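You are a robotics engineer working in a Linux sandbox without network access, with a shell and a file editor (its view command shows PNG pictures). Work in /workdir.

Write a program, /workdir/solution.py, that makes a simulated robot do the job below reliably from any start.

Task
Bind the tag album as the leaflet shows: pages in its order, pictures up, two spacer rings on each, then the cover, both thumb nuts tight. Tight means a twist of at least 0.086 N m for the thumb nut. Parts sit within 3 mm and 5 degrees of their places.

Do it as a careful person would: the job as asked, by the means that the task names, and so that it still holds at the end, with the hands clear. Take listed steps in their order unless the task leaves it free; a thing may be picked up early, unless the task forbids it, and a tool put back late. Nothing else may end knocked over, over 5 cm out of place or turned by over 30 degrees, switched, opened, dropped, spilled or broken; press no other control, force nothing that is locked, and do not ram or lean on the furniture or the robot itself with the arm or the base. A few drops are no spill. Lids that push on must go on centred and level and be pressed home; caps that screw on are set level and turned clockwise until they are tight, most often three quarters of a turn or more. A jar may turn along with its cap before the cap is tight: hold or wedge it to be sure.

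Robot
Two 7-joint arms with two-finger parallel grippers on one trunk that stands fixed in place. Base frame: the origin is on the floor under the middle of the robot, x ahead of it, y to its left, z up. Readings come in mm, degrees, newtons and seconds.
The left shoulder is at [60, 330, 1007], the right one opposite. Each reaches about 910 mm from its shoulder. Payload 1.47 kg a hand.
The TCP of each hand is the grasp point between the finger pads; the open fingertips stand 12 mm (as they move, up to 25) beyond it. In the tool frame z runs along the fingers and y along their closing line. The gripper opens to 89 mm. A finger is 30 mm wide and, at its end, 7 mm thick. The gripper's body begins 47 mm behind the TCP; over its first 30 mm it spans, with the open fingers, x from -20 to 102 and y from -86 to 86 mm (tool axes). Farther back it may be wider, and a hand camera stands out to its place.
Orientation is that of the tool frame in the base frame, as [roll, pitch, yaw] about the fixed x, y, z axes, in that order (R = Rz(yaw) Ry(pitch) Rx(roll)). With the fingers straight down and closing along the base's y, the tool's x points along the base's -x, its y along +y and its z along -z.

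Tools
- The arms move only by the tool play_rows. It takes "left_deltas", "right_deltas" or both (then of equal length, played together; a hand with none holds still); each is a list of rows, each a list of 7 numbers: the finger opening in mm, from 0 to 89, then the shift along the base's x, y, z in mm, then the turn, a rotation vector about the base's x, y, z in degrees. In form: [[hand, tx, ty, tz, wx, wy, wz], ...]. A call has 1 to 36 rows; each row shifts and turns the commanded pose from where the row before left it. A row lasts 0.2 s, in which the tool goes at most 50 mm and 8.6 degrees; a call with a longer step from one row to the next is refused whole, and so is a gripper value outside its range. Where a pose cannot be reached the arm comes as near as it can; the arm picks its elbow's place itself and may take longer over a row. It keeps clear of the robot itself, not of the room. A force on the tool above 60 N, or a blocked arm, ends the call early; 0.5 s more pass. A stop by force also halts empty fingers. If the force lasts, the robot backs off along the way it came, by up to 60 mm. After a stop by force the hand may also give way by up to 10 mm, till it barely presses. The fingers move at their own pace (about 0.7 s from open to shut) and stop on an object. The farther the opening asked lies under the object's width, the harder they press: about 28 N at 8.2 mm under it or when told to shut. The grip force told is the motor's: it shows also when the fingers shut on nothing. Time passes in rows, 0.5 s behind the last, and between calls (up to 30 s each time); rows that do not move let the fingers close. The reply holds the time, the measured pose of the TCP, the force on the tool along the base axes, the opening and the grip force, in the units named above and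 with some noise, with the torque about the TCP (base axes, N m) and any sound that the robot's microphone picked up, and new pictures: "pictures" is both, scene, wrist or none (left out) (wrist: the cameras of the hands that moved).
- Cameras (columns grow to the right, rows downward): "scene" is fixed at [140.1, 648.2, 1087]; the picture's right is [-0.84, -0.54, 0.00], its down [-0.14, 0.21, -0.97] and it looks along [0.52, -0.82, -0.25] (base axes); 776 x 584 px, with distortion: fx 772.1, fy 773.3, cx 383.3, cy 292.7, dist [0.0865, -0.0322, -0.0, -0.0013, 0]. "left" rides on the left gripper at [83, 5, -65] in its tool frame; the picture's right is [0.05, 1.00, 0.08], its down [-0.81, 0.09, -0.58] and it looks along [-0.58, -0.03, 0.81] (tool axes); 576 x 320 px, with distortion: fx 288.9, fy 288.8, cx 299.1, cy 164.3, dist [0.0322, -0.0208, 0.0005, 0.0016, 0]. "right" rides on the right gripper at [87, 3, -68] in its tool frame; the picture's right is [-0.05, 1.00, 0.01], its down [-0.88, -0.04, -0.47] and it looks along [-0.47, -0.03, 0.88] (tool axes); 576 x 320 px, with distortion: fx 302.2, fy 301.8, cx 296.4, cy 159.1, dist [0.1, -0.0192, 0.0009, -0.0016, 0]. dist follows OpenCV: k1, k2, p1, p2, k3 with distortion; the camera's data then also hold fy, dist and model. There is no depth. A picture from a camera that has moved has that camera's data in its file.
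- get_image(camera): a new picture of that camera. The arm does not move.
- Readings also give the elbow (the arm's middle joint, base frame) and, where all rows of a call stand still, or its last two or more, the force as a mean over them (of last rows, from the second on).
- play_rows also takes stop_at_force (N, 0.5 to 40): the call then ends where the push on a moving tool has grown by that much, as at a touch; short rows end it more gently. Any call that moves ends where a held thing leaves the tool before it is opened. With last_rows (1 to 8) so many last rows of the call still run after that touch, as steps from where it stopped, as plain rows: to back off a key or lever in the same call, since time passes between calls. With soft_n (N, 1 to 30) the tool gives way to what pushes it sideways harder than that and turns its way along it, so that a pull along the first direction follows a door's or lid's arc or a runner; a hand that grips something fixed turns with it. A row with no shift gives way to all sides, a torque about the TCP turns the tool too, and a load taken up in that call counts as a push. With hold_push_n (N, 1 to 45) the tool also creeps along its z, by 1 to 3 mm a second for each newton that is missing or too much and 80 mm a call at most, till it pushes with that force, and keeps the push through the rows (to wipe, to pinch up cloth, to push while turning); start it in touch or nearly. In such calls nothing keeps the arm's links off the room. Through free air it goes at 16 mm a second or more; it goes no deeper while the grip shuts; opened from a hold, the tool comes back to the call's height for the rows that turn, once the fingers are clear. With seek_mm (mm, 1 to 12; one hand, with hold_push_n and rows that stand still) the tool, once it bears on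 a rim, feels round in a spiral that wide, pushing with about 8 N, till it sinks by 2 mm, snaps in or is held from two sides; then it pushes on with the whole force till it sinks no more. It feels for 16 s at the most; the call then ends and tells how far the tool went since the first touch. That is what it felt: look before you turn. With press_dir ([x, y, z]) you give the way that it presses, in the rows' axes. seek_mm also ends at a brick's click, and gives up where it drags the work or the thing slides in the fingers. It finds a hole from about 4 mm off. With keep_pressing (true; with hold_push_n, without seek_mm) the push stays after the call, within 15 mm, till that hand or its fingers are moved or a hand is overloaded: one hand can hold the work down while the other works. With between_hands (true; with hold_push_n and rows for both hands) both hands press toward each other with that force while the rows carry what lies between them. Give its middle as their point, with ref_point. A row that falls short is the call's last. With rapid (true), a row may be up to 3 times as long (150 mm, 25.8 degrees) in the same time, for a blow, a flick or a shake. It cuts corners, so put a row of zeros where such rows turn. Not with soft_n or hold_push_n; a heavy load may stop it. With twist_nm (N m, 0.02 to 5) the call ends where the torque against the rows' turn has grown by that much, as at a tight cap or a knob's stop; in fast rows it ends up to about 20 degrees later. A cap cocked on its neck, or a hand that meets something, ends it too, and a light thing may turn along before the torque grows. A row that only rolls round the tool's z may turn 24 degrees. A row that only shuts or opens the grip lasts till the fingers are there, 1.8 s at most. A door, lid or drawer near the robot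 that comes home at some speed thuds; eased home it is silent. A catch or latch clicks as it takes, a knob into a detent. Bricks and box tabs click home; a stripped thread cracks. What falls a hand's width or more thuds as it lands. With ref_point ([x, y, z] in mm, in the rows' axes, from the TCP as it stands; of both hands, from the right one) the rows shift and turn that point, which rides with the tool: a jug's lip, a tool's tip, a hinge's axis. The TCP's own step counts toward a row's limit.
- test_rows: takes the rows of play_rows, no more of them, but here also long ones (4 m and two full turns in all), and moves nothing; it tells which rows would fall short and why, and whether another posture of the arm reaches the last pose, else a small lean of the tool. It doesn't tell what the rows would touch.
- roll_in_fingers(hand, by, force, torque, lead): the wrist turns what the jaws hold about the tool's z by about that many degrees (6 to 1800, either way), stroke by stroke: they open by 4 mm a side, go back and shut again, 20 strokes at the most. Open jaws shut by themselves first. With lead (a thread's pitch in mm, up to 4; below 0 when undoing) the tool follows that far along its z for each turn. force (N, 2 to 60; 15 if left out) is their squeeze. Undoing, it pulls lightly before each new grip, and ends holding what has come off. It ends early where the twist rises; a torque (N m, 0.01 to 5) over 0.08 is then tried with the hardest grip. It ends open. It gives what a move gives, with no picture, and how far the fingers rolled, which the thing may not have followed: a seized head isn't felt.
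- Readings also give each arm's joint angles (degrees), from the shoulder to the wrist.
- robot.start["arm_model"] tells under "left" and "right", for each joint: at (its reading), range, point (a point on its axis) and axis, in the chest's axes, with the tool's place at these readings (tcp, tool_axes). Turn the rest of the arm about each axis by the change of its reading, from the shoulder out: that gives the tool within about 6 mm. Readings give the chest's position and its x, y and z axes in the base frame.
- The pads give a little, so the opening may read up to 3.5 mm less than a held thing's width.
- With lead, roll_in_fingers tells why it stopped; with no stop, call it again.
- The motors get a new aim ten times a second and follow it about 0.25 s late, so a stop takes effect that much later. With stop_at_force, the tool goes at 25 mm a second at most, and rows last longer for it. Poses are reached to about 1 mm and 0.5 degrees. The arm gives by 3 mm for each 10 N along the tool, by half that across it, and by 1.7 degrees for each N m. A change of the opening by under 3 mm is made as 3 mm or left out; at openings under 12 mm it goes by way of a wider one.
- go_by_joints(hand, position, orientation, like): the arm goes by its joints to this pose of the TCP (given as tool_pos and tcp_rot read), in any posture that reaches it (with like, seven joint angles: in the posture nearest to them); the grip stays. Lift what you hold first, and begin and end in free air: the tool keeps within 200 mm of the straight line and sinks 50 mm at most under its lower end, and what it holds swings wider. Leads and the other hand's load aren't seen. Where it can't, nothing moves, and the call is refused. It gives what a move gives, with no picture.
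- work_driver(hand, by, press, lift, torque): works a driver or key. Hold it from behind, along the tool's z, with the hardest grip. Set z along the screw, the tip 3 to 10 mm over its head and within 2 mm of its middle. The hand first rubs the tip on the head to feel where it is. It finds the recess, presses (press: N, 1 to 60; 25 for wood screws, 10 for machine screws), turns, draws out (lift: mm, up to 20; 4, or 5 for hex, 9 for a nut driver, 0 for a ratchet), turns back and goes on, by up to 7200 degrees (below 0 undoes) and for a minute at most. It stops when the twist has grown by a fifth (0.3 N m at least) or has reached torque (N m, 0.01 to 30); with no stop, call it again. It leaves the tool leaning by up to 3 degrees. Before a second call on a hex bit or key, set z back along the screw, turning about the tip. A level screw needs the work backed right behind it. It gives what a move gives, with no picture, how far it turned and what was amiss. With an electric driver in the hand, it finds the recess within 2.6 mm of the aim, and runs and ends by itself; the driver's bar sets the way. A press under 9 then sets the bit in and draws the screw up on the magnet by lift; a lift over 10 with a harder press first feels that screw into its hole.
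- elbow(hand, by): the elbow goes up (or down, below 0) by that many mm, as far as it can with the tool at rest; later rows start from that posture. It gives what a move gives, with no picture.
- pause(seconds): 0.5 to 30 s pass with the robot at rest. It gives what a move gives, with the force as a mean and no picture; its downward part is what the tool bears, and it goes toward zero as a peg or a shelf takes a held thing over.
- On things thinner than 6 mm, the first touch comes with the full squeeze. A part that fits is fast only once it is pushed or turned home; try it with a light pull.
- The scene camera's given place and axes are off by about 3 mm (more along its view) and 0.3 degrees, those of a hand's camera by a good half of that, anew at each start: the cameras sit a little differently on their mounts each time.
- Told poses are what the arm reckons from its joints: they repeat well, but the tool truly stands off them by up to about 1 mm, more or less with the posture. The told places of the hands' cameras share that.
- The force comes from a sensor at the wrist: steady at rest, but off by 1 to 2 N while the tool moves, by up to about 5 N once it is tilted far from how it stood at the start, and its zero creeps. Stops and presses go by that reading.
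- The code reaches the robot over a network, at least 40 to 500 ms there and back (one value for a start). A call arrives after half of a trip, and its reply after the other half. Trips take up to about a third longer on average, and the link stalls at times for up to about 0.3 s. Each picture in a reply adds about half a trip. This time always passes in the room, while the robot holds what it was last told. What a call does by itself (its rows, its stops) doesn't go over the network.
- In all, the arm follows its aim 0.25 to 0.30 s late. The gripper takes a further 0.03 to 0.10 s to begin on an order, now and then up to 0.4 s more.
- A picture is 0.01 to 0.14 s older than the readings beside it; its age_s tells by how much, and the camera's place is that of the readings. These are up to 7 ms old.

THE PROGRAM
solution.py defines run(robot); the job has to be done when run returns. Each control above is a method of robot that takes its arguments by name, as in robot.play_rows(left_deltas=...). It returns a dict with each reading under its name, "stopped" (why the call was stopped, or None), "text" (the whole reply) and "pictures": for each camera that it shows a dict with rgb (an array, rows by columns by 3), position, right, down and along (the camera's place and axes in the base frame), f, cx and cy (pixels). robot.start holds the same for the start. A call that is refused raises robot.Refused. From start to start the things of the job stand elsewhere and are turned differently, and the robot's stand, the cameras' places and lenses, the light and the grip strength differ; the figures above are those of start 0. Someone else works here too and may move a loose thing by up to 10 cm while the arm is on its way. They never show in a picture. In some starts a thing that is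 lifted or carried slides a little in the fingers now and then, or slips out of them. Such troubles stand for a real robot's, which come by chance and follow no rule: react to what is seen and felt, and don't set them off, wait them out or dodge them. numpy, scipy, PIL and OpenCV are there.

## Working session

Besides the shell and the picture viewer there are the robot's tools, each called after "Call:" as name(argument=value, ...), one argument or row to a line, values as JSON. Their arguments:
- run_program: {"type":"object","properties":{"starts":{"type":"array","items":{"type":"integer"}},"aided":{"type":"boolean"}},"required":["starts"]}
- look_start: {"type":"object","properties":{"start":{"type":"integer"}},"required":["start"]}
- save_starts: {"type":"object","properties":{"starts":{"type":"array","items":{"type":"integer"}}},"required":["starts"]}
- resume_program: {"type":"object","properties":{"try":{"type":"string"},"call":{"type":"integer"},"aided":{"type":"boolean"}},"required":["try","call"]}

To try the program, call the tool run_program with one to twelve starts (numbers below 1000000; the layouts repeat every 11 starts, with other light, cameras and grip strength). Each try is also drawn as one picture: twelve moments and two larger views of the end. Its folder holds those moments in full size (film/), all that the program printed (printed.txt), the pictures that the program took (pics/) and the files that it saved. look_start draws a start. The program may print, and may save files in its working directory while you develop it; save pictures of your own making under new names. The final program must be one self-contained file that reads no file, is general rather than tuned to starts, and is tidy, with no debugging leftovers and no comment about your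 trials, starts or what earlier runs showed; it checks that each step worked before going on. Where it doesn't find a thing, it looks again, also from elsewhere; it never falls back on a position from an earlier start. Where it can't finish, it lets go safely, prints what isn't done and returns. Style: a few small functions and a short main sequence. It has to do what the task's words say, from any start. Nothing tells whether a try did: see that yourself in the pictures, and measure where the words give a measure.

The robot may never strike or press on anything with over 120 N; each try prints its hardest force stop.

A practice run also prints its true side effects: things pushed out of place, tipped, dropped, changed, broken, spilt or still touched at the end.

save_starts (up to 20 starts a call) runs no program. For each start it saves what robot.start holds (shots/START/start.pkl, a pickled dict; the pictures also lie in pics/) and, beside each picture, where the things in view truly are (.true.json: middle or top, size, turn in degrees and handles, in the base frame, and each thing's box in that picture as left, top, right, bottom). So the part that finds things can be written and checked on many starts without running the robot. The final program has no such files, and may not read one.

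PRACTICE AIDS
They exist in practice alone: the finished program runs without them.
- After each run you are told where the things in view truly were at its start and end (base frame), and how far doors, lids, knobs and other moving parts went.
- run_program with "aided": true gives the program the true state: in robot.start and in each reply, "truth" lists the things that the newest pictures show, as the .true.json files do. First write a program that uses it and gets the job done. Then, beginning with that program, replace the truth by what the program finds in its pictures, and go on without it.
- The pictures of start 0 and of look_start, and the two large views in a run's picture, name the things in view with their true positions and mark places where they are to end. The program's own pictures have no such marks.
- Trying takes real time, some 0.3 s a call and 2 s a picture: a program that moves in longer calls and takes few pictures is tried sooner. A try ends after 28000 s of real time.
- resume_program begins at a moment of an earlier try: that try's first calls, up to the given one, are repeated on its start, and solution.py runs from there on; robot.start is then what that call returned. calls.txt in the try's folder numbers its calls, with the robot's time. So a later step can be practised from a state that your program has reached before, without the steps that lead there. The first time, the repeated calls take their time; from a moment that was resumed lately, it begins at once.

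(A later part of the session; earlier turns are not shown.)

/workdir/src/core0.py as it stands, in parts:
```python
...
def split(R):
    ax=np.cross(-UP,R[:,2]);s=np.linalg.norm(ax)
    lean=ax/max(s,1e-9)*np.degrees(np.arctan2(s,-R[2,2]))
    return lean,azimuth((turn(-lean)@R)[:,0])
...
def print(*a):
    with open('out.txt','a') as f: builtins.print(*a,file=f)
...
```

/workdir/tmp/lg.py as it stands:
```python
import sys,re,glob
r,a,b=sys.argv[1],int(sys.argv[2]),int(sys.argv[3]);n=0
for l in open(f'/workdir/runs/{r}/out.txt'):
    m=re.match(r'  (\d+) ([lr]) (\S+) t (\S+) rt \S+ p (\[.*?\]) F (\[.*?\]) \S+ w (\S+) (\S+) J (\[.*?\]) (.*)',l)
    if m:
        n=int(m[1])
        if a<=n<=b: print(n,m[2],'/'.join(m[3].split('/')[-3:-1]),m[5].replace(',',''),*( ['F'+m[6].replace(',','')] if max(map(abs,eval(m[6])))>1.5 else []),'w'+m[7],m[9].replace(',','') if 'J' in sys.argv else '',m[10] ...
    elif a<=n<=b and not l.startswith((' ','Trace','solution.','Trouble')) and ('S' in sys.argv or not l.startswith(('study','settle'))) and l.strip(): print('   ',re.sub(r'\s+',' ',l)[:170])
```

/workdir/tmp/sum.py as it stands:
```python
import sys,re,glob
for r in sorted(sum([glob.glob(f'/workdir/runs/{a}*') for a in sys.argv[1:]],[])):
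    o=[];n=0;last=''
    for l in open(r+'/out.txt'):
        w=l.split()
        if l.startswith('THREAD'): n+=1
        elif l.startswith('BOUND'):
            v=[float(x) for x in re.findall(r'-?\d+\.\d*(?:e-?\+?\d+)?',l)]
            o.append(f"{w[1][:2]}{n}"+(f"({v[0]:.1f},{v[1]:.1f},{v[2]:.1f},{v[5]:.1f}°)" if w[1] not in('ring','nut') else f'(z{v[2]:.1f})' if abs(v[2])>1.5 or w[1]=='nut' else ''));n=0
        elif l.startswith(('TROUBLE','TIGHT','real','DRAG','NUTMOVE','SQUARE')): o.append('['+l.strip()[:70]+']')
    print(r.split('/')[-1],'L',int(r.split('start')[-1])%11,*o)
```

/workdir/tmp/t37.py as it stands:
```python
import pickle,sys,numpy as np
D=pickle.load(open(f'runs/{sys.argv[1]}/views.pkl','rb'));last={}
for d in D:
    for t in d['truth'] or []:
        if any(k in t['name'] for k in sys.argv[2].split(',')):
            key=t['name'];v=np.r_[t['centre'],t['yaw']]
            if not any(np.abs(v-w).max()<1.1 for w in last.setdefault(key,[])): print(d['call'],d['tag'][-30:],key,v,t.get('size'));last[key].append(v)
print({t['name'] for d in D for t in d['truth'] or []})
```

Call:
run_program(
  starts=[1,2,3,5,7,8,9,10],
  aided=true,
)

```text
start 1: the program ran to its end; ended at 1963 s after 888 calls; force stops 0; side effects: none; picture: runs/021_start1/film.png
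truly, at the start (base frame, mm): blue page middle [576.0, 296.0, 753.0], turned 97.0 degrees; spacer ring middle [636.0, -55.0, 756.0], turned 117.0 degrees; spacer ring middle [629.0, -16.0, 756.0], turned -49.0 degrees; orange page middle [576.0, -280.0, 753.0], turned -84.0 degrees; spacer ring middle [621.0, 23.0, 756.0], turned -89.0 degrees; spacer ring middle [614.0, 61.0, 756.0], turned -88.0 degrees; purple page middle [674.0, 313.0, 753.0], turned 90.0 degrees; spacer ring middle [601.0, -104.0, 756.0], turned 119.0 degrees; spacer ring middle [594.0, -63.0, 756.0], turned 92.0 degrees; yellow page middle [755.0, 315.0, 753.0], turned 88.0 degrees; spacer ring middle [585.0, -25.0, 756.0], turned 125.0 degrees; spacer ring middle [577.0, 13.0, 756.0], turned 111.0 degrees; red page middle [668.0, -309.0, 753.0], turned -76.0 degrees; spacer ring middle [570.0, 53.0, 756.0], turned 92.0 degrees; spacer ring middle [563.0, 91.0, 756.0], turned -74.0 degrees; front cover middle [757.0, -290.0, 752.0], turned -84.0 degrees
truly, at the end (base frame, mm): blue page middle [738.0, 224.0, 756.0], turned -131.0 degrees; spacer ring middle [766.0, 286.0, 764.0], turned 91.0 degrees; orange page middle [740.0, 222.0, 763.0], turned -129.0 degrees; spacer ring middle [766.0, 285.0, 772.0], turned -126.0 degrees; purple page middle [742.0, 219.0, 770.0], turned -128.0 degrees; spacer ring middle [767.0, 283.0, 779.0], turned 75.0 degrees; yellow page middle [742.0, 219.0, 777.0], turned -128.0 degrees; spacer ring middle [768.0, 283.0, 786.0], turned 90.0 degrees; red page middle [742.0, 218.0, 784.0], turned -128.0 degrees; spacer ring middle [767.0, 282.0, 793.0], turned -91.0 degrees; front cover middle [742.0, 217.0, 791.0], turned -128.0 degrees; thumb nut middle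 [745.0, 166.0, 746.0], turned -120.0 degrees; thumb nut middle [796.0, 256.0, 810.0], turned 160.0 degrees; page rest middle [663.0, 300.0, 743.0], turned -88.0 degrees; page rest middle [669.0, -292.0, 743.0], turned -87.0 degrees; back cover middle [739.0, 221.0, 774.0], turned -130.0 degrees
Trouble: the front cover is not where it should be
Trouble: the nut is not on the posts
Trouble: the nut does not sit in its place
Trouble: the nut is not on the posts
Trouble: no nut is in sight
Trouble: no nut is in sight
Trouble: no nut is in sight
Trouble: no nut is in sight
Trouble: no nut is in sight
Not done: nut

start 2: the program ran to its end; ended at 1434 s after 660 calls; force stops 0; side effects: none; picture: runs/021_start2/film.png
truly, at the start (base frame, mm): blue page middle [687.0, 324.0, 749.0], turned -71.0 degrees; spacer ring middle [620.0, 33.0, 753.0], turned 89.0 degrees; spacer ring middle [628.0, 72.0, 753.0], turned 83.0 degrees; orange page middle [655.0, -257.0, 749.0], turned -93.0 degrees; spacer ring middle [636.0, 112.0, 753.0], turned -86.0 degrees; spacer ring middle [645.0, 151.0, 753.0], turned 60.0 degrees; purple page middle [775.0, 360.0, 749.0], turned 108.0 degrees; spacer ring middle [565.0, 3.0, 753.0], turned 92.0 degrees; spacer ring middle [573.0, 43.0, 753.0], turned -82.0 degrees; yellow page middle [866.0, 392.0, 749.0], turned 128.0 degrees; spacer ring middle [582.0, 82.0, 753.0], turned -101.0 degrees; spacer ring middle [590.0, 122.0, 753.0], turned 60.0 degrees; red page middle [553.0, -246.0, 749.0], turned 72.0 degrees; spacer ring middle [599.0, 161.0, 753.0], turned 84.0 degrees; spacer ring middle [607.0, 201.0, 753.0], turned 63.0 degrees; front cover middle [752.0, -251.0, 748.0], turned -83.0 degrees
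truly, at the end (base frame, mm): blue page middle [736.0, 45.0, 753.0], turned -93.0 degrees; orange page middle [736.0, 45.0, 759.0], turned -93.0 degrees; purple page middle [736.0, 44.0, 765.0], turned -93.0 degrees; yellow page middle [736.0, 45.0, 772.0], turned -92.0 degrees; red page middle [734.0, 45.0, 778.0], turned -95.0 degrees; front cover middle [734.0, 45.0, 784.0], turned -95.0 degrees; thumb nut middle [722.0, 105.0, 797.0], turned -15.0 degrees; thumb nut middle [756.0, 103.0, 797.0], turned -67.0 degrees; page rest middle [653.0, -262.0, 739.0], turned -94.0 degrees; page rest middle [777.0, 350.0, 739.0], turned -70.0 degrees
Trouble: something is in the way beside the yellow page
The album is bound.

start 3: the program ran to its end; ended at 1766 s after 836 calls; force stops 0; side effects: none; picture: runs/021_start3/film.png
truly, at the start (base frame, mm): blue page middle [601.0, 383.0, 760.0], turned 113.0 degrees; spacer ring middle [614.0, 54.0, 764.0], turned 71.0 degrees; spacer ring middle [620.0, 93.0, 764.0], turned -107.0 degrees; orange page middle [677.0, 420.0, 760.0], turned -61.0 degrees; spacer ring middle [625.0, 133.0, 764.0], turned -117.0 degrees; spacer ring middle [633.0, 173.0, 764.0], turned 82.0 degrees; purple page middle [706.0, -220.0, 760.0], turned 103.0 degrees; spacer ring middle [568.0, 20.0, 764.0], turned -110.0 degrees; spacer ring middle [572.0, 61.0, 764.0], turned -113.0 degrees; yellow page middle [795.0, -200.0, 760.0], turned -92.0 degrees; spacer ring middle [578.0, 100.0, 764.0], turned 90.0 degrees; spacer ring middle [584.0, 139.0, 764.0], turned 83.0 degrees; red page middle [751.0, 445.0, 760.0], turned -65.0 degrees; spacer ring middle [593.0, 180.0, 764.0], turned -80.0 degrees; spacer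 ring middle [599.0, 220.0, 764.0], turned -108.0 degrees; front cover middle [885.0, -201.0, 759.0], turned -92.0 degrees
truly, at the end (base frame, mm): blue page middle [680.0, 95.0, 769.0], turned -125.0 degrees; orange page middle [680.0, 96.0, 776.0], turned -126.0 degrees; purple page middle [680.0, 95.0, 783.0], turned -126.0 degrees; yellow page middle [681.0, 94.0, 791.0], turned -126.0 degrees; red page middle [683.0, 93.0, 798.0], turned -125.0 degrees; front cover middle [682.0, 93.0, 804.0], turned -126.0 degrees; thumb nut middle [707.0, 159.0, 823.0], turned 41.0 degrees; thumb nut middle [738.0, 136.0, 820.0], turned -26.0 degrees; page rest middle [690.0, 405.0, 751.0], turned -65.0 degrees
Trouble: the nut is not in the hand
Trouble: the nut is not on the posts
Trouble: the nut does not sit in its place
The album is bound.

start 5: the program ran to its end; ended at 718 s after 318 calls; force stops 0; side effects: none; picture: runs/021_start5/film.png
truly, at the start (base frame, mm): blue page middle [562.0, -367.0, 758.0], turned 70.0 degrees; spacer ring middle [617.0, -138.0, 762.0], turned 84.0 degrees; spacer ring middle [619.0, -96.0, 762.0], turned -100.0 degrees; orange page middle [817.0, 201.0, 758.0], turned 82.0 degrees; spacer ring middle [619.0, -51.0, 762.0], turned 103.0 degrees; spacer ring middle [620.0, -10.0, 762.0], turned 73.0 degrees; purple page middle [753.0, -387.0, 758.0], turned 70.0 degrees; spacer ring middle [575.0, -180.0, 762.0], turned -84.0 degrees; spacer ring middle [575.0, -137.0, 762.0], turned 94.0 degrees; yellow page middle [716.0, 188.0, 758.0], turned 99.0 degrees; spacer ring middle [577.0, -93.0, 762.0], turned -102.0 degrees; spacer ring middle [579.0, -51.0, 762.0], turned 99.0 degrees; red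 page middle [621.0, 184.0, 758.0], turned 97.0 degrees; spacer ring middle [581.0, -9.0, 762.0], turned -82.0 degrees; spacer ring middle [581.0, 35.0, 762.0], turned -100.0 degrees; front cover middle [658.0, -397.0, 757.0], turned -106.0 degrees
truly, at the end (base frame, mm): blue page middle [734.0, -87.0, 767.0], turned -88.0 degrees; spacer ring middle [617.0, -137.0, 762.0], turned 84.0 degrees; spacer ring middle [750.0, -21.0, 768.0], turned -159.0 degrees; orange page middle [818.0, 201.0, 758.0], turned 82.0 degrees; spacer ring middle [713.0, -22.0, 768.0], turned 105.0 degrees; spacer ring middle [620.0, -10.0, 762.0], turned 73.0 degrees; purple page middle [753.0, -387.0, 758.0], turned 70.0 degrees; spacer ring middle [575.0, -180.0, 762.0], turned -84.0 degrees; spacer ring middle [575.0, -137.0, 762.0], turned 94.0 degrees; yellow page middle [717.0, 187.0, 758.0], turned 99.0 degrees; spacer ring middle [577.0, -93.0, 762.0], turned -102.0 degrees; spacer ring middle [579.0, -51.0, 762.0], turned 99.0 degrees; red page middle [622.0, 184.0, 758.0], turned 97.0 degrees; spacer ring middle [581.0, -8.0, 762.0], turned -82.0 degrees; spacer ring middle [581.0, 35.0, 762.0], turned -100.0 degrees; front cover middle [658.0, -397.0, 757.0], turned -106.0 degrees
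Trouble: something is in the way beside the red page
Trouble: something is in the way beside the red page
Trouble: something is in the way beside the red page
Trouble: something is in the way beside the red page
Trouble: something is in the way beside the red page
Trouble: something is in the way beside the red page
Not done: orange page, ring, ring, purple page, ring, ring, yellow page, ring, ring, red page, ring, ring, front cover, nut, nut

start 7: the program ran to its end; ended at 1545 s after 757 calls; force stops 0; side effects: none; picture: runs/021_start7/film.png
truly, at the start (base frame, mm): blue page middle [657.0, -167.0, 757.0], turned 81.0 degrees; spacer ring middle [587.0, 50.0, 760.0], turned 80.0 degrees; spacer ring middle [593.0, 88.0, 760.0], turned 88.0 degrees; orange page middle [747.0, 366.0, 757.0], turned 77.0 degrees; spacer ring middle [598.0, 127.0, 760.0], turned 75.0 degrees; spacer ring middle [601.0, 165.0, 760.0], turned 87.0 degrees; purple page middle [656.0, 369.0, 757.0], turned 84.0 degrees; spacer ring middle [541.0, 17.0, 760.0], turned 79.0 degrees; spacer ring middle [545.0, 55.0, 760.0], turned -84.0 degrees; yellow page middle [573.0, 369.0, 757.0], turned 78.0 degrees; spacer ring middle [550.0, 93.0, 760.0], turned -81.0 degrees; spacer ring middle [556.0, 133.0, 760.0], turned 78.0 degrees; red page middle [574.0, -160.0, 757.0], turned 79.0 degrees; spacer ring middle [561.0, 171.0, 760.0], turned -99.0 degrees; spacer ring middle [566.0, 210.0, 760.0], turned 80.0 degrees; front cover middle [736.0, -173.0, 756.0], turned -110.0 degrees
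truly, at the end (base frame, mm): blue page middle [721.0, 82.0, 762.0], turned -91.0 degrees; orange page middle [720.0, 83.0, 769.0], turned -92.0 degrees; purple page middle [721.0, 82.0, 776.0], turned -91.0 degrees; yellow page middle [720.0, 82.0, 782.0], turned -92.0 degrees; red page middle [720.0, 83.0, 789.0], turned -92.0 degrees; front cover middle [720.0, 83.0, 795.0], turned -92.0 degrees; thumb nut middle [740.0, 145.0, 811.0], turned 106.0 degrees; thumb nut middle [685.0, 90.0, 764.0], turned 109.0 degrees; page rest middle [660.0, 362.0, 748.0], turned -89.0 degrees; page rest middle [660.0, -174.0, 748.0], turned -94.0 degrees
Trouble: the nut is not in the hand
Trouble: the nut is not where it should be
Trouble: the nut is not where it should be
Trouble: the nut is not where it should be
Trouble: the nut is not where it should be
Trouble: the nut is not where it should be
Trouble: the nut is not where it should be
Not done: nut

start 8: the program ran to its end; ended at 1319 s after 593 calls; force stops 0; side effects: none; picture: runs/021_start8/film.png
truly, at the start (base frame, mm): blue page middle [672.0, -186.0, 761.0], turned -76.0 degrees; spacer ring middle [598.0, -13.0, 766.0], turned 98.0 degrees; spacer ring middle [594.0, 22.0, 766.0], turned -93.0 degrees; orange page middle [673.0, 367.0, 761.0], turned 88.0 degrees; spacer ring middle [589.0, 60.0, 766.0], turned 113.0 degrees; spacer ring middle [584.0, 97.0, 766.0], turned 117.0 degrees; purple page middle [548.0, 388.0, 761.0], turned 102.0 degrees; spacer ring middle [558.0, -57.0, 766.0], turned 90.0 degrees; spacer ring middle [554.0, -19.0, 766.0], turned 108.0 degrees; yellow page middle [583.0, -224.0, 761.0], turned 109.0 degrees; spacer ring middle [548.0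, 16.0, 766.0], turned 76.0 degrees; spacer ring middle [544.0, 55.0, 766.0], turned -71.0 degrees; red page middle [761.0, 375.0, 761.0], turned -96.0 degrees; spacer ring middle [539.0, 92.0, 766.0], turned -69.0 degrees; spacer ring middle [534.0, 129.0, 766.0], turned 91.0 degrees; front cover middle [792.0, -162.0, 760.0], turned 91.0 degrees
truly, at the end (base frame, mm): front cover middle [716.0, 103.0, 801.0], turned -85.0 degrees; thumb nut middle [692.0, 166.0, 816.0], turned 51.0 degrees; thumb nut middle [729.0, 170.0, 816.0], turned -120.0 degrees; page rest middle [657.0, 365.0, 752.0], turned -102.0 degrees; page rest middle [699.0, -193.0, 752.0], turned -73.0 degrees
The album is bound.

start 9: the program ran to its end; ended at 1338 s after 594 calls; force stops 0; side effects: none; picture: runs/021_start9/film.png
truly, at the start (base frame, mm): blue page middle [652.0, -453.0, 762.0], turned -124.0 degrees; spacer ring middle [617.0, -238.0, 766.0], turned 96.0 degrees; spacer ring middle [611.0, -198.0, 766.0], turned 108.0 degrees; orange page middle [672.0, 105.0, 762.0], turned 91.0 degrees; spacer ring middle [605.0, -159.0, 766.0], turned 112.0 degrees; spacer ring middle [598.0, -119.0, 766.0], turned -76.0 degrees; purple page middle [844.0, 114.0, 762.0], turned -74.0 degrees; spacer ring middle [580.0, -284.0, 766.0], turned 100.0 degrees; spacer ring middle [574.0, -245.0, 766.0], turned 90.0 degrees; yellow page middle [570.0, -430.0, 762.0], turned 52.0 degrees; spacer ring middle [567.0, -205.0, 766.0], turned -89.0 degrees; spacer ring middle [561.0, -166.0, 766.0], turned -58.0 degrees; red page middle [758.0, 112.0, 762.0], turned -77.0 degrees; spacer ring middle [555.0, -127.0, 766.0], turned 86.0 degrees; spacer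 ring middle [548.0, -88.0, 766.0], turned -83.0 degrees; front cover middle [725.0, -497.0, 761.0], turned -114.0 degrees
truly, at the end (base frame, mm): blue page middle [701.0, -140.0, 767.0], turned -95.0 degrees; orange page middle [702.0, -140.0, 773.0], turned -94.0 degrees; purple page middle [701.0, -139.0, 780.0], turned -94.0 degrees; yellow page middle [700.0, -139.0, 786.0], turned -95.0 degrees; red page middle [702.0, -139.0, 793.0], turned -94.0 degrees; front cover middle [701.0, -140.0, 799.0], turned -94.0 degrees; thumb nut middle [723.0, -80.0, 813.0], turned 19.0 degrees; thumb nut middle [688.0, -77.0, 813.0], turned 8.0 degrees; page rest middle [649.0, -455.0, 753.0], turned -107.0 degrees; peg board middle [586.0, -183.0, 757.0], turned -81.0 degrees
Trouble: the front cover is not in the hand
The album is bound.

start 10: the program ran to its end; ended at 1392 s after 708 calls; force stops 0; side effects: none; picture: runs/021_start10/film.png
truly, at the start (base frame, mm): blue page middle [589.0, 358.0, 750.0], turned 121.0 degrees; spacer ring middle [654.0, -15.0, 754.0], turned -92.0 degrees; spacer ring middle [647.0, 27.0, 754.0], turned 120.0 degrees; orange page middle [748.0, -181.0, 750.0], turned 108.0 degrees; spacer ring middle [639.0, 69.0, 754.0], turned -57.0 degrees; spacer ring middle [632.0, 112.0, 754.0], turned 88.0 degrees; purple page middle [753.0, 419.0, 750.0], turned 103.0 degrees; spacer ring middle [616.0, -65.0, 754.0], turned -84.0 degrees; spacer ring middle [609.0, -23.0, 754.0], turned 80.0 degrees; yellow page middle [653.0, -195.0, 750.0], turned 102.0 degrees; spacer ring middle [602.0, 20.0, 754.0], turned -73.0 degrees; spacer ring middle [595.0, 62.0, 754.0], turned 91.0 degrees; red page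 middle [667.0, 386.0, 750.0], turned 110.0 degrees; spacer ring middle [587.0, 105.0, 754.0], turned -68.0 degrees; spacer ring middle [580.0, 147.0, 754.0], turned 97.0 degrees; front cover middle [836.0, -137.0, 749.0], turned -64.0 degrees
truly, at the end (base frame, mm): blue page middle [728.0, 87.0, 756.0], turned -84.0 degrees; spacer ring middle [702.0, 149.0, 764.0], turned -92.0 degrees; spacer ring middle [702.0, 149.0, 757.0], turned 120.0 degrees; orange page middle [728.0, 87.0, 763.0], turned -83.0 degrees; purple page middle [728.0, 87.0, 770.0], turned -84.0 degrees; yellow page middle [727.0, 87.0, 777.0], turned -84.0 degrees; spacer ring middle [702.0, 149.0, 771.0], turned 95.0 degrees; red page middle [727.0, 87.0, 784.0], turned -85.0 degrees; spacer ring middle [703.0, 149.0, 778.0], turned -69.0 degrees; front cover middle [727.0, 87.0, 790.0], turned -84.0 degrees; thumb nut middle [739.0, 153.0, 806.0], turned -106.0 degrees; thumb nut middle [702.0, 149.0, 807.0], turned -64.0 degrees; page rest middle [672.0, 383.0, 741.0], turned -71.0 degrees
Trouble: no yellow page is in sight
Trouble: the nut is not in the hand
Trouble: no nut is in sight
Trouble: no nut is in sight
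Trouble: no nut is in sight
Trouble: no nut is in sight
Trouble: no nut is in sight
Not done: nut
```

```bash
cd /workdir; sed -i 's/\[:70\]/[:52]/' tmp/sum.py; python tmp/sum.py 021 | sed 's/ ri1 ri1//g; s/([^)]*°)//g; s/\[TROUBLE[^]]*\]/T/g; s/\[TIGHT[^]]*\]//g; s/NUTMOVE/M/g; s/\.[0-9]* cpu.*//'; python tmp/t37.py 021_start1 blue | tail -n +6 | cut -c1-90;  python tmp/t37.py 021_start3 blue | tail -n +6 | cut -c1-90
```

```text
021_start1 L 1 [M 0] [M 0] bl1 or1 pu1 ye1 re1 fr1 T T  nu18(z-1.8) T  nu0(z0.9) T T T T T T [real 5406
021_start10 L 10 [M 0] bl1 ri3 ri1 or1 pu1 T ye1 ri1 ri2 re1 [DRAG fr [-30.  -3.] 35] fr1  nu2(z-0.7) T T T T T T [real 2166
021_start2 L 2 [M 0] [M 90] bl1 or1 ri1 ri3 [M relay] pu1 [DRAG ye [-28. -10.] 50] [M relay] T [M relay] ye1 re1 fr1  nu3(z-1.7)  nu2(z-1.6) [real 2964
021_start3 L 3 [M 0] [M 0] bl1 or1 ri1 ri2 [M relay] pu1 [M relay] ye1 ri1 ri2 re1 [DRAG fr [-30.  -1.] 50] [DRAG fr [-30.  -1.] 40] [DRAG fr [-30.  -1.] 30] [M relay] fr1  nu2(z-1.0) T [M 180] [M 90] T  nu3(z3.4) T  nu0(z2.2) [real 3584
021_start5 L 5 bl2 ri3 ri1 T T T T T T [real 635
021_start7 L 7 [M 180] [M 180] [M 90] [M 0] bl1 ri1 ri2 or1 pu1 ye1 ri2 ri1 re3 fr1 T  nu2(z0.4) T T T T T T [real 2233
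021_start8 L 8 [M 90] [M 0] bl2 or1 ri2 ri1 pu2 ye1 re1 [M relay] fr2  nu3(z-1.1)  nu2(z-2.5) [real 2862
021_start9 L 9 [M 0] [M 0] bl1 or1 pu1 ri3 ri1 ye1 re1 T fr1  nu2(z-2.2)  nu2(z-2.6) [real 2544
89 on_posts/examine/study/unseen blue page [720.  28. 762. -89.] [165.0, 57.0, 7.0]
472 fetch/thread/study/unseen blue page [724.  27. 762. -86.] [165.0, 57.0, 7.0]
473 fetch/thread/study/look blue page [691. -19. 773. -88.] [165.0, 57.0, 7.0]
474 fetch/thread/study/look blue page [657.  36. 774. -73.] [165.0, 57.0, 7.0]
487 work/survey/look blue page [ 668.  210.  755. -110.] [165.0, 57.0, 7.0]
488 work/survey/look blue page [ 675.  209.  755. -117.] [165.0, 57.0, 7.0]
489 work/survey/look blue page [ 681.  208.  755. -123.] [165.0, 57.0, 7.0]
490 work/survey/look blue page [ 688.  208.  755. -127.] [165.0, 57.0, 7.0]
491 work/survey/look blue page [ 698.  208.  755. -134.] [165.0, 57.0, 7.0]
492 work/survey/look blue page [ 705.  207.  754. -139.] [165.0, 57.0, 7.0]
493 work/survey/look blue page [ 710.  207.  754. -143.] [165.0, 57.0, 7.0]
494 work/survey/look blue page [ 714.  205.  754. -146.] [165.0, 57.0, 7.0]
495 work/survey/look blue page [ 716.  204.  754. -147.] [165.0, 57.0, 7.0]
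558 fetch/thread/study/unseen blue page [ 717.  204.  754. -149.] [165.0, 57.0, 7.0]
573 on_posts/examine/study/unseen blue page [ 711.  209.  754. -143.] [165.0, 57.0, 7.0]
636 on_posts/examine/study/unseen blue page [ 716.  207.  754. -144.] [165.0, 57.0, 7.0]
700 on_posts/examine/study/look blue page [ 712.  211.  755. -144.] [165.0, 57.0, 7.0]
734 on_posts/examine/study/unseen blue page [ 737.  223.  756. -132.] [165.0, 57.0, 7.0]
735 on_posts/examine/study/look blue page [ 739.  223.  756. -132.] [165.0, 57.0, 7.0]
{'blue page', 'spacer ring', 'orange page', 'yellow page', 'front cover', 'purple page', '
88 on_posts/examine/study/unseen blue page [736. 100. 770. -76.] [168.0, 58.0, 7.0]
550 on_posts/examine/study/unseen blue page [738. 100. 770. -77.] [168.0, 58.0, 7.0]
699 on_posts/examine/study/unseen blue page [ 681.   96.  769. -125.] [168.0, 58.0, 7.0]
{'blue page', 'purple page', 'front cover', 'red page', 'spacer ring', 'yellow page', 'ora
```

```bash
cd /workdir; python tmp/lg.py 021_start1 462 482 | cut -c1-150 | grep -v 'settle\|rise'; echo; python tmp/lg.py 021_start3 682 701 J| cut -c1-150| grep -v 'settle'
```

```text
464 l probe/feel [737.6 94.2 834.1] w17.5  STOP row
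    THREAD nut [-1.1 0. 0. ] 1.5 
469 l probe/feel [738.1 93.8 833.9] w17.5  STOP row
    THREAD nut [-0.55 -0.95 0. ] 1.3 
472 l probe/feel [738.2 96.0 834.0] w17.5  STOP row
    THREAD nut [ 0.55 -0.95 0. ] 1.4 
473 l study/look [696.2 35.0 861.1] F[0.3 -0.9 -1.6] w17.5  
474 l study/look [642.7 91.1 860.6] w17.5  
    refit front cover 0.25 [ 1.17 2.72 -0.11] [-1.28 -1.49 -1.07] [206, 207] [720.44 30.75 793.45] 
    TROUBLE the front cover is not where it should be 
    <run_path>.NotThere: the front cover is not where it should be 
477 l park/go_home [520.5 479.4 1007.7] w17.5  
478 l let_go/park [520.1 479.7 1007.4] w17.5  
479 l let_go/set_down [557.9 148.1 803.7] F[-10.9 6.5 41.1] w17.5  
480 l set_down/feel [560.4 147.0 804.6] F[-0.7 0.0 5.7] w17.5  STOP row
481 l let_go/set_down [560.8 146.8 805.1] F[-0.2 -0.4 5.9] w17.5  
482 l set_down/release [560.8 146.5 806.5] w26.2  

682 l study/look [715.7 100.8 870.0] w18.1 [29 51 -12 59 0 68 77] 
    refit front cover 0.95 [-1.96 -1.03 0.3 ] [ 0.62 -0.18 -0.84] [300, 301] [734.65 99.19 803.5 ] 
    posts 0.45993291595835745 [ 0.01 0.21 -0.04] [721.29 165.63 819.07] 101.57640958876145 [ 1. -0.64] 
687 l probe/feel [702.5 165.7 844.6] w18.1 [26 44 -13 76 -1 59 72] STOP row
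    THREAD nut (4.5, 0, 0) 1.4 
690 l probe/feel [702.9 161.6 842.9] F[-0.2 -0.1 2.0] w18.1 [26 45 -12 75 -1 59 72] 
    THREAD nut 0 -0.2 
695 l probe/feel [703.1 162.6 842.8] w18.1 [26 44 -12 76 -1 58 72] 
    THREAD nut [1.1 0. 0. ] -0.3 
696 l fetch/start_nut [703.8 162.9 842.8] w18.1 [2 40 14 85 -5 48 -30] 
697 l start_nut/release [702.9 163.0 841.6] w27.4 [2 40 14 85 -5 47 -30] 
698 l release/rise [702.6 163.0 857.3] w27.4 [2 39 15 85 -5 49 -30] 
699 l release/rise [702.7 163.0 868.6] w27.4 [2 38 15 84 -5 51 -30] 
700 l study/look [657.5 151.0 868.9] w27.4 [28 34 -10 88 -5 56 77] 
701 l study/look [706.2 97.5 868.7] w27.4 [28 49 -9 62 -3 67 79] 
    refit nut 0.78 [ 6.21 -2.39 0.19] [ 0. 0. -0.] [303, 304] [708.66 159.32 822.7 ] 
    TROUBLE the nut is not on the posts 
    <run_path>.Trouble: the nut is not on the posts 
```

```bash
cd /workdir; cat > tmp/nt.py <<'EOF'
import sys,re,glob
for r in sorted(sum([glob.glob(f'/workdir/runs/{a}*') for a in sys.argv[1:]],[])):
    o=[];lo=9
    for l in open(r+'/out.txt'):
        m=re.match(r'  (\d+) ([lr]) (\S+) t .* F (\[.*?\]) \S+ w (\S+)',l)
        if m:
            F=eval(m[4]);st='STOP' in l;n=m[1]
            if 'settle' in m[3]: base=F[2]
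        if l.startswith('THREAD nut'): o.append((f'\n   @{n} ' if '4.5' in l[:18] else '')+l.split()[-1]+('!' if st else '')+f'({base},{F[2]})')
        if l.startswith('TROUBLE the nut is not in the hand'): o.append('LOST@'+n)
    if o: print(r[-11:],*o)
EOF
python tmp/nt.py 020 021
```

```text
/020_start0 LOST@463 
   @508 4.2!(0.2,1.3) 0.7!(0.4,1.2) 
   @568 3.8!(0.1,1.0) -0.0!(0.0,0.7)
/020_start2 
   @547 3.5!(-0.7,0.2) 1.0(-0.7,2.1)
/020_start3 LOST@623 
   @687 3.1!(0.3,1.0) 0.9(0.4,2.8)
/020_start4 
   @515 3.8!(0.1,1.3) 1.3!(0.2,1.3) 
   @571 3.6!(0.3,1.4) 1.1!(0.3,1.4)
/020_start7 
   @497 7.8!(-0.4,0.4) 6.1!(-0.4,0.4) 
   @568 4.7!(-0.6,0.1) 3.4!(-0.4,0.1) 3.1!(-0.5,0.6) 8.9!(-0.8,0.1) 9.0!(-1.7,0.5) 9.5!(-1.6,0.2) LOST@590
/020_start8 LOST@69
/021_start1 
   @436 1.6!(-0.4,0.4) 0.7!(-0.4,0.9) 0.8!(-1.7,0.6) 1.1!(-1.4,0.3) 1.1!(-1.2,0.4) 1.5!(-1.5,0.1) 1.3!(-0.7,0.5) 1.4!(-0.8,0.5) 
   @531 3.5!(-0.9,-0.1) 3.5!(-0.7,0.2) 3.7!(-0.7,0.3) 3.5!(-0.8,0.1) 3.5!(-1.0,0.3) 3.6!(-0.8,0.6) 3.2!(-0.9,0.6) 3.4!(-0.9,0.0) 
   @565 2.8!(-0.9,0.1) -0.0(-0.9,1.8) 
   @723 3.5!(-0.9,0.3) 8.1!(-0.9,-0.9) -1.0(-0.9,-0.7)
021_start10 
   @479 3.1!(-0.8,0.4) 1.3!(-0.3,-0.1) 
   @534 2.9!(-0.7,0.0) 1.6!(-0.5,-0.4) 3.2!(-0.7,-2.8) 5.3!(-1.1,0.1) 4.7!(-0.9,-1.0) 4.1!(-0.7,-0.2) 5.1!(-1.1,-0.2) LOST@563
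/021_start2 
   @551 3.7!(-0.7,0.2) 3.5!(-0.6,0.0) 1.0!(-0.9,0.0) 
   @615 4.6!(-0.5,0.1) 2.0!(-0.5,-0.2)
/021_start3 
   @541 3.1!(-0.2,1.0) 0.8(0.2,3.1) LOST@598 
   @687 1.4!(0.0,0.8) -0.2(0.5,2.0) -0.3(-2.3,-0.3)
/021_start7 LOST@481 
   @534 4.0!(-0.5,0.4) 2.2!(-0.5,0.1)
/021_start8 
   @484 2.5!(-1.1,-0.5) 2.1!(-1.0,-0.6) 0.1!(-0.9,-1.7) 
   @545 3.1!(-1.3,-0.5) 0.9!(-1.2,-1.2)
/021_start9 
   @491 3.1!(0.1,1.2) 0.1!(0.0,1.0) 
   @549 3.3!(-0.1,1.2) 0.0!(0.0,1.0)
```

```bash
cd /workdir; cat > tmp/ln.sh <<'EOF'
for r in /workdir/runs/$1*; do echo -n "${r##*/}: "; awk -v pat="${2:-^TROUBLE}" '/^  [0-9]+ [lr] /{n=$1} $0~pat{printf "%s ", n}' $r/out.txt; echo; done
EOF
sh tmp/ln.sh 021; python tmp/lg.py 021_start5 112 124 | cut -c1-160 | grep -v 'settle\|rise'; python tmp/lg.py 021_start7 478 482 | cut -c1-160;  python tmp/lg.py 021_start7 574 660 | grep 'refit\|read_'| cut -c1-160;  python tmp/lg.py 021_start3 595 599 | cut -c1-160
```

```text
021_start1: 474 575 638 736 771 804 832 860 888 
021_start10: 256 563 596 624 652 680 708 
021_start2: 319 
021_start3: 598 701 765 
021_start5: 118 156 194 235 273 313 
021_start7: 481 577 612 647 682 717 752 
021_start8: 
021_start9: 414 
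112 r reach/park [520.1 -479.8 1007.2] w25.3  
113 l study/look [581.1 252.2 855.4] w44.8  
114 l study/look [592.2 155.5 855.6] w44.8  
    refit red page 1.0 [-0.78 -0.2 -0.95] [ 0.09 -0.1 0.02] [64, 65] [620.87 184.3 752.92] 
118 l reach/feel [657.6 188.7 784.4] w44.8  STOP row
    TROUBLE something is in the way beside the red page 
    <run_path>.Trouble: something is in the way beside the red page 
119 l let_go/release [657.6 188.7 784.3] w54.0  
122 l park/go_home [519.5 480.4 1008.0] w54.0  
123 l let_go/park [519.7 479.9 1007.7] w54.0  
124 l survey/look [523.0 496.3 965.3] w88.7  
478 l take/grasp [648.1 250.2 769.1] w16.8  
479 l fetch/take [647.9 250.1 784.3] w16.8  
480 l study/look [658.3 137.9 857.3] w16.8  
481 l study/look [708.1 82.9 856.8] w7.7  STOP row
    TROUBLE the nut is not in the hand 
    <run_path>.Trouble: the nut is not in the hand 
482 l let_go/release [708.4 82.7 856.5] w16.3  
    refit nut 0.77 [ 0.25 -0.05 0.37] [-0. 0. 0.] [258, 259] [740.76 145.4 809.76] 
    read_nut [684.82 89.4 762.26] [0. 0. 1.] -0.25390075080827923 
    refit nut 0.5 [-0.03 0.03 -0.21] [0. 0. 0.] [261, 262] [684.79 89.43 762.05] 
    read_nut [684.92 89.69 762.18] [0. 0. 1.] -0.2341317365832586 
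    refit nut 0.43 [-0.21 0.02 -0.53] [0. 0. 0.] [288, 289] [684.71 89.7 761.64] 
    read_nut [684.8 89.5 762.15] [0. 0. 1.] -0.2513766334186387 
    refit nut 0.44 [ 0.02 -0.03 0.07] [0. 0. 0.] [315, 316] [684.82 89.47 762.23] 
595 l reach/feel [590.4 -50.3 773.2] w26.3  
596 l take/grasp [590.3 -50.2 773.2] w18.1  
597 l fetch/take [590.1 -50.2 788.1] w18.1  
598 l study/look [660.9 35.0 869.5] w7.0  STOP row 9 (left hand): the held thing left the tool; the comman !!heard: thud
    TROUBLE the nut is not in the hand 
    <run_path>.Trouble: the nut is not in the hand 
599 l let_go/release [660.9 35.0 869.5] w15.9  
```

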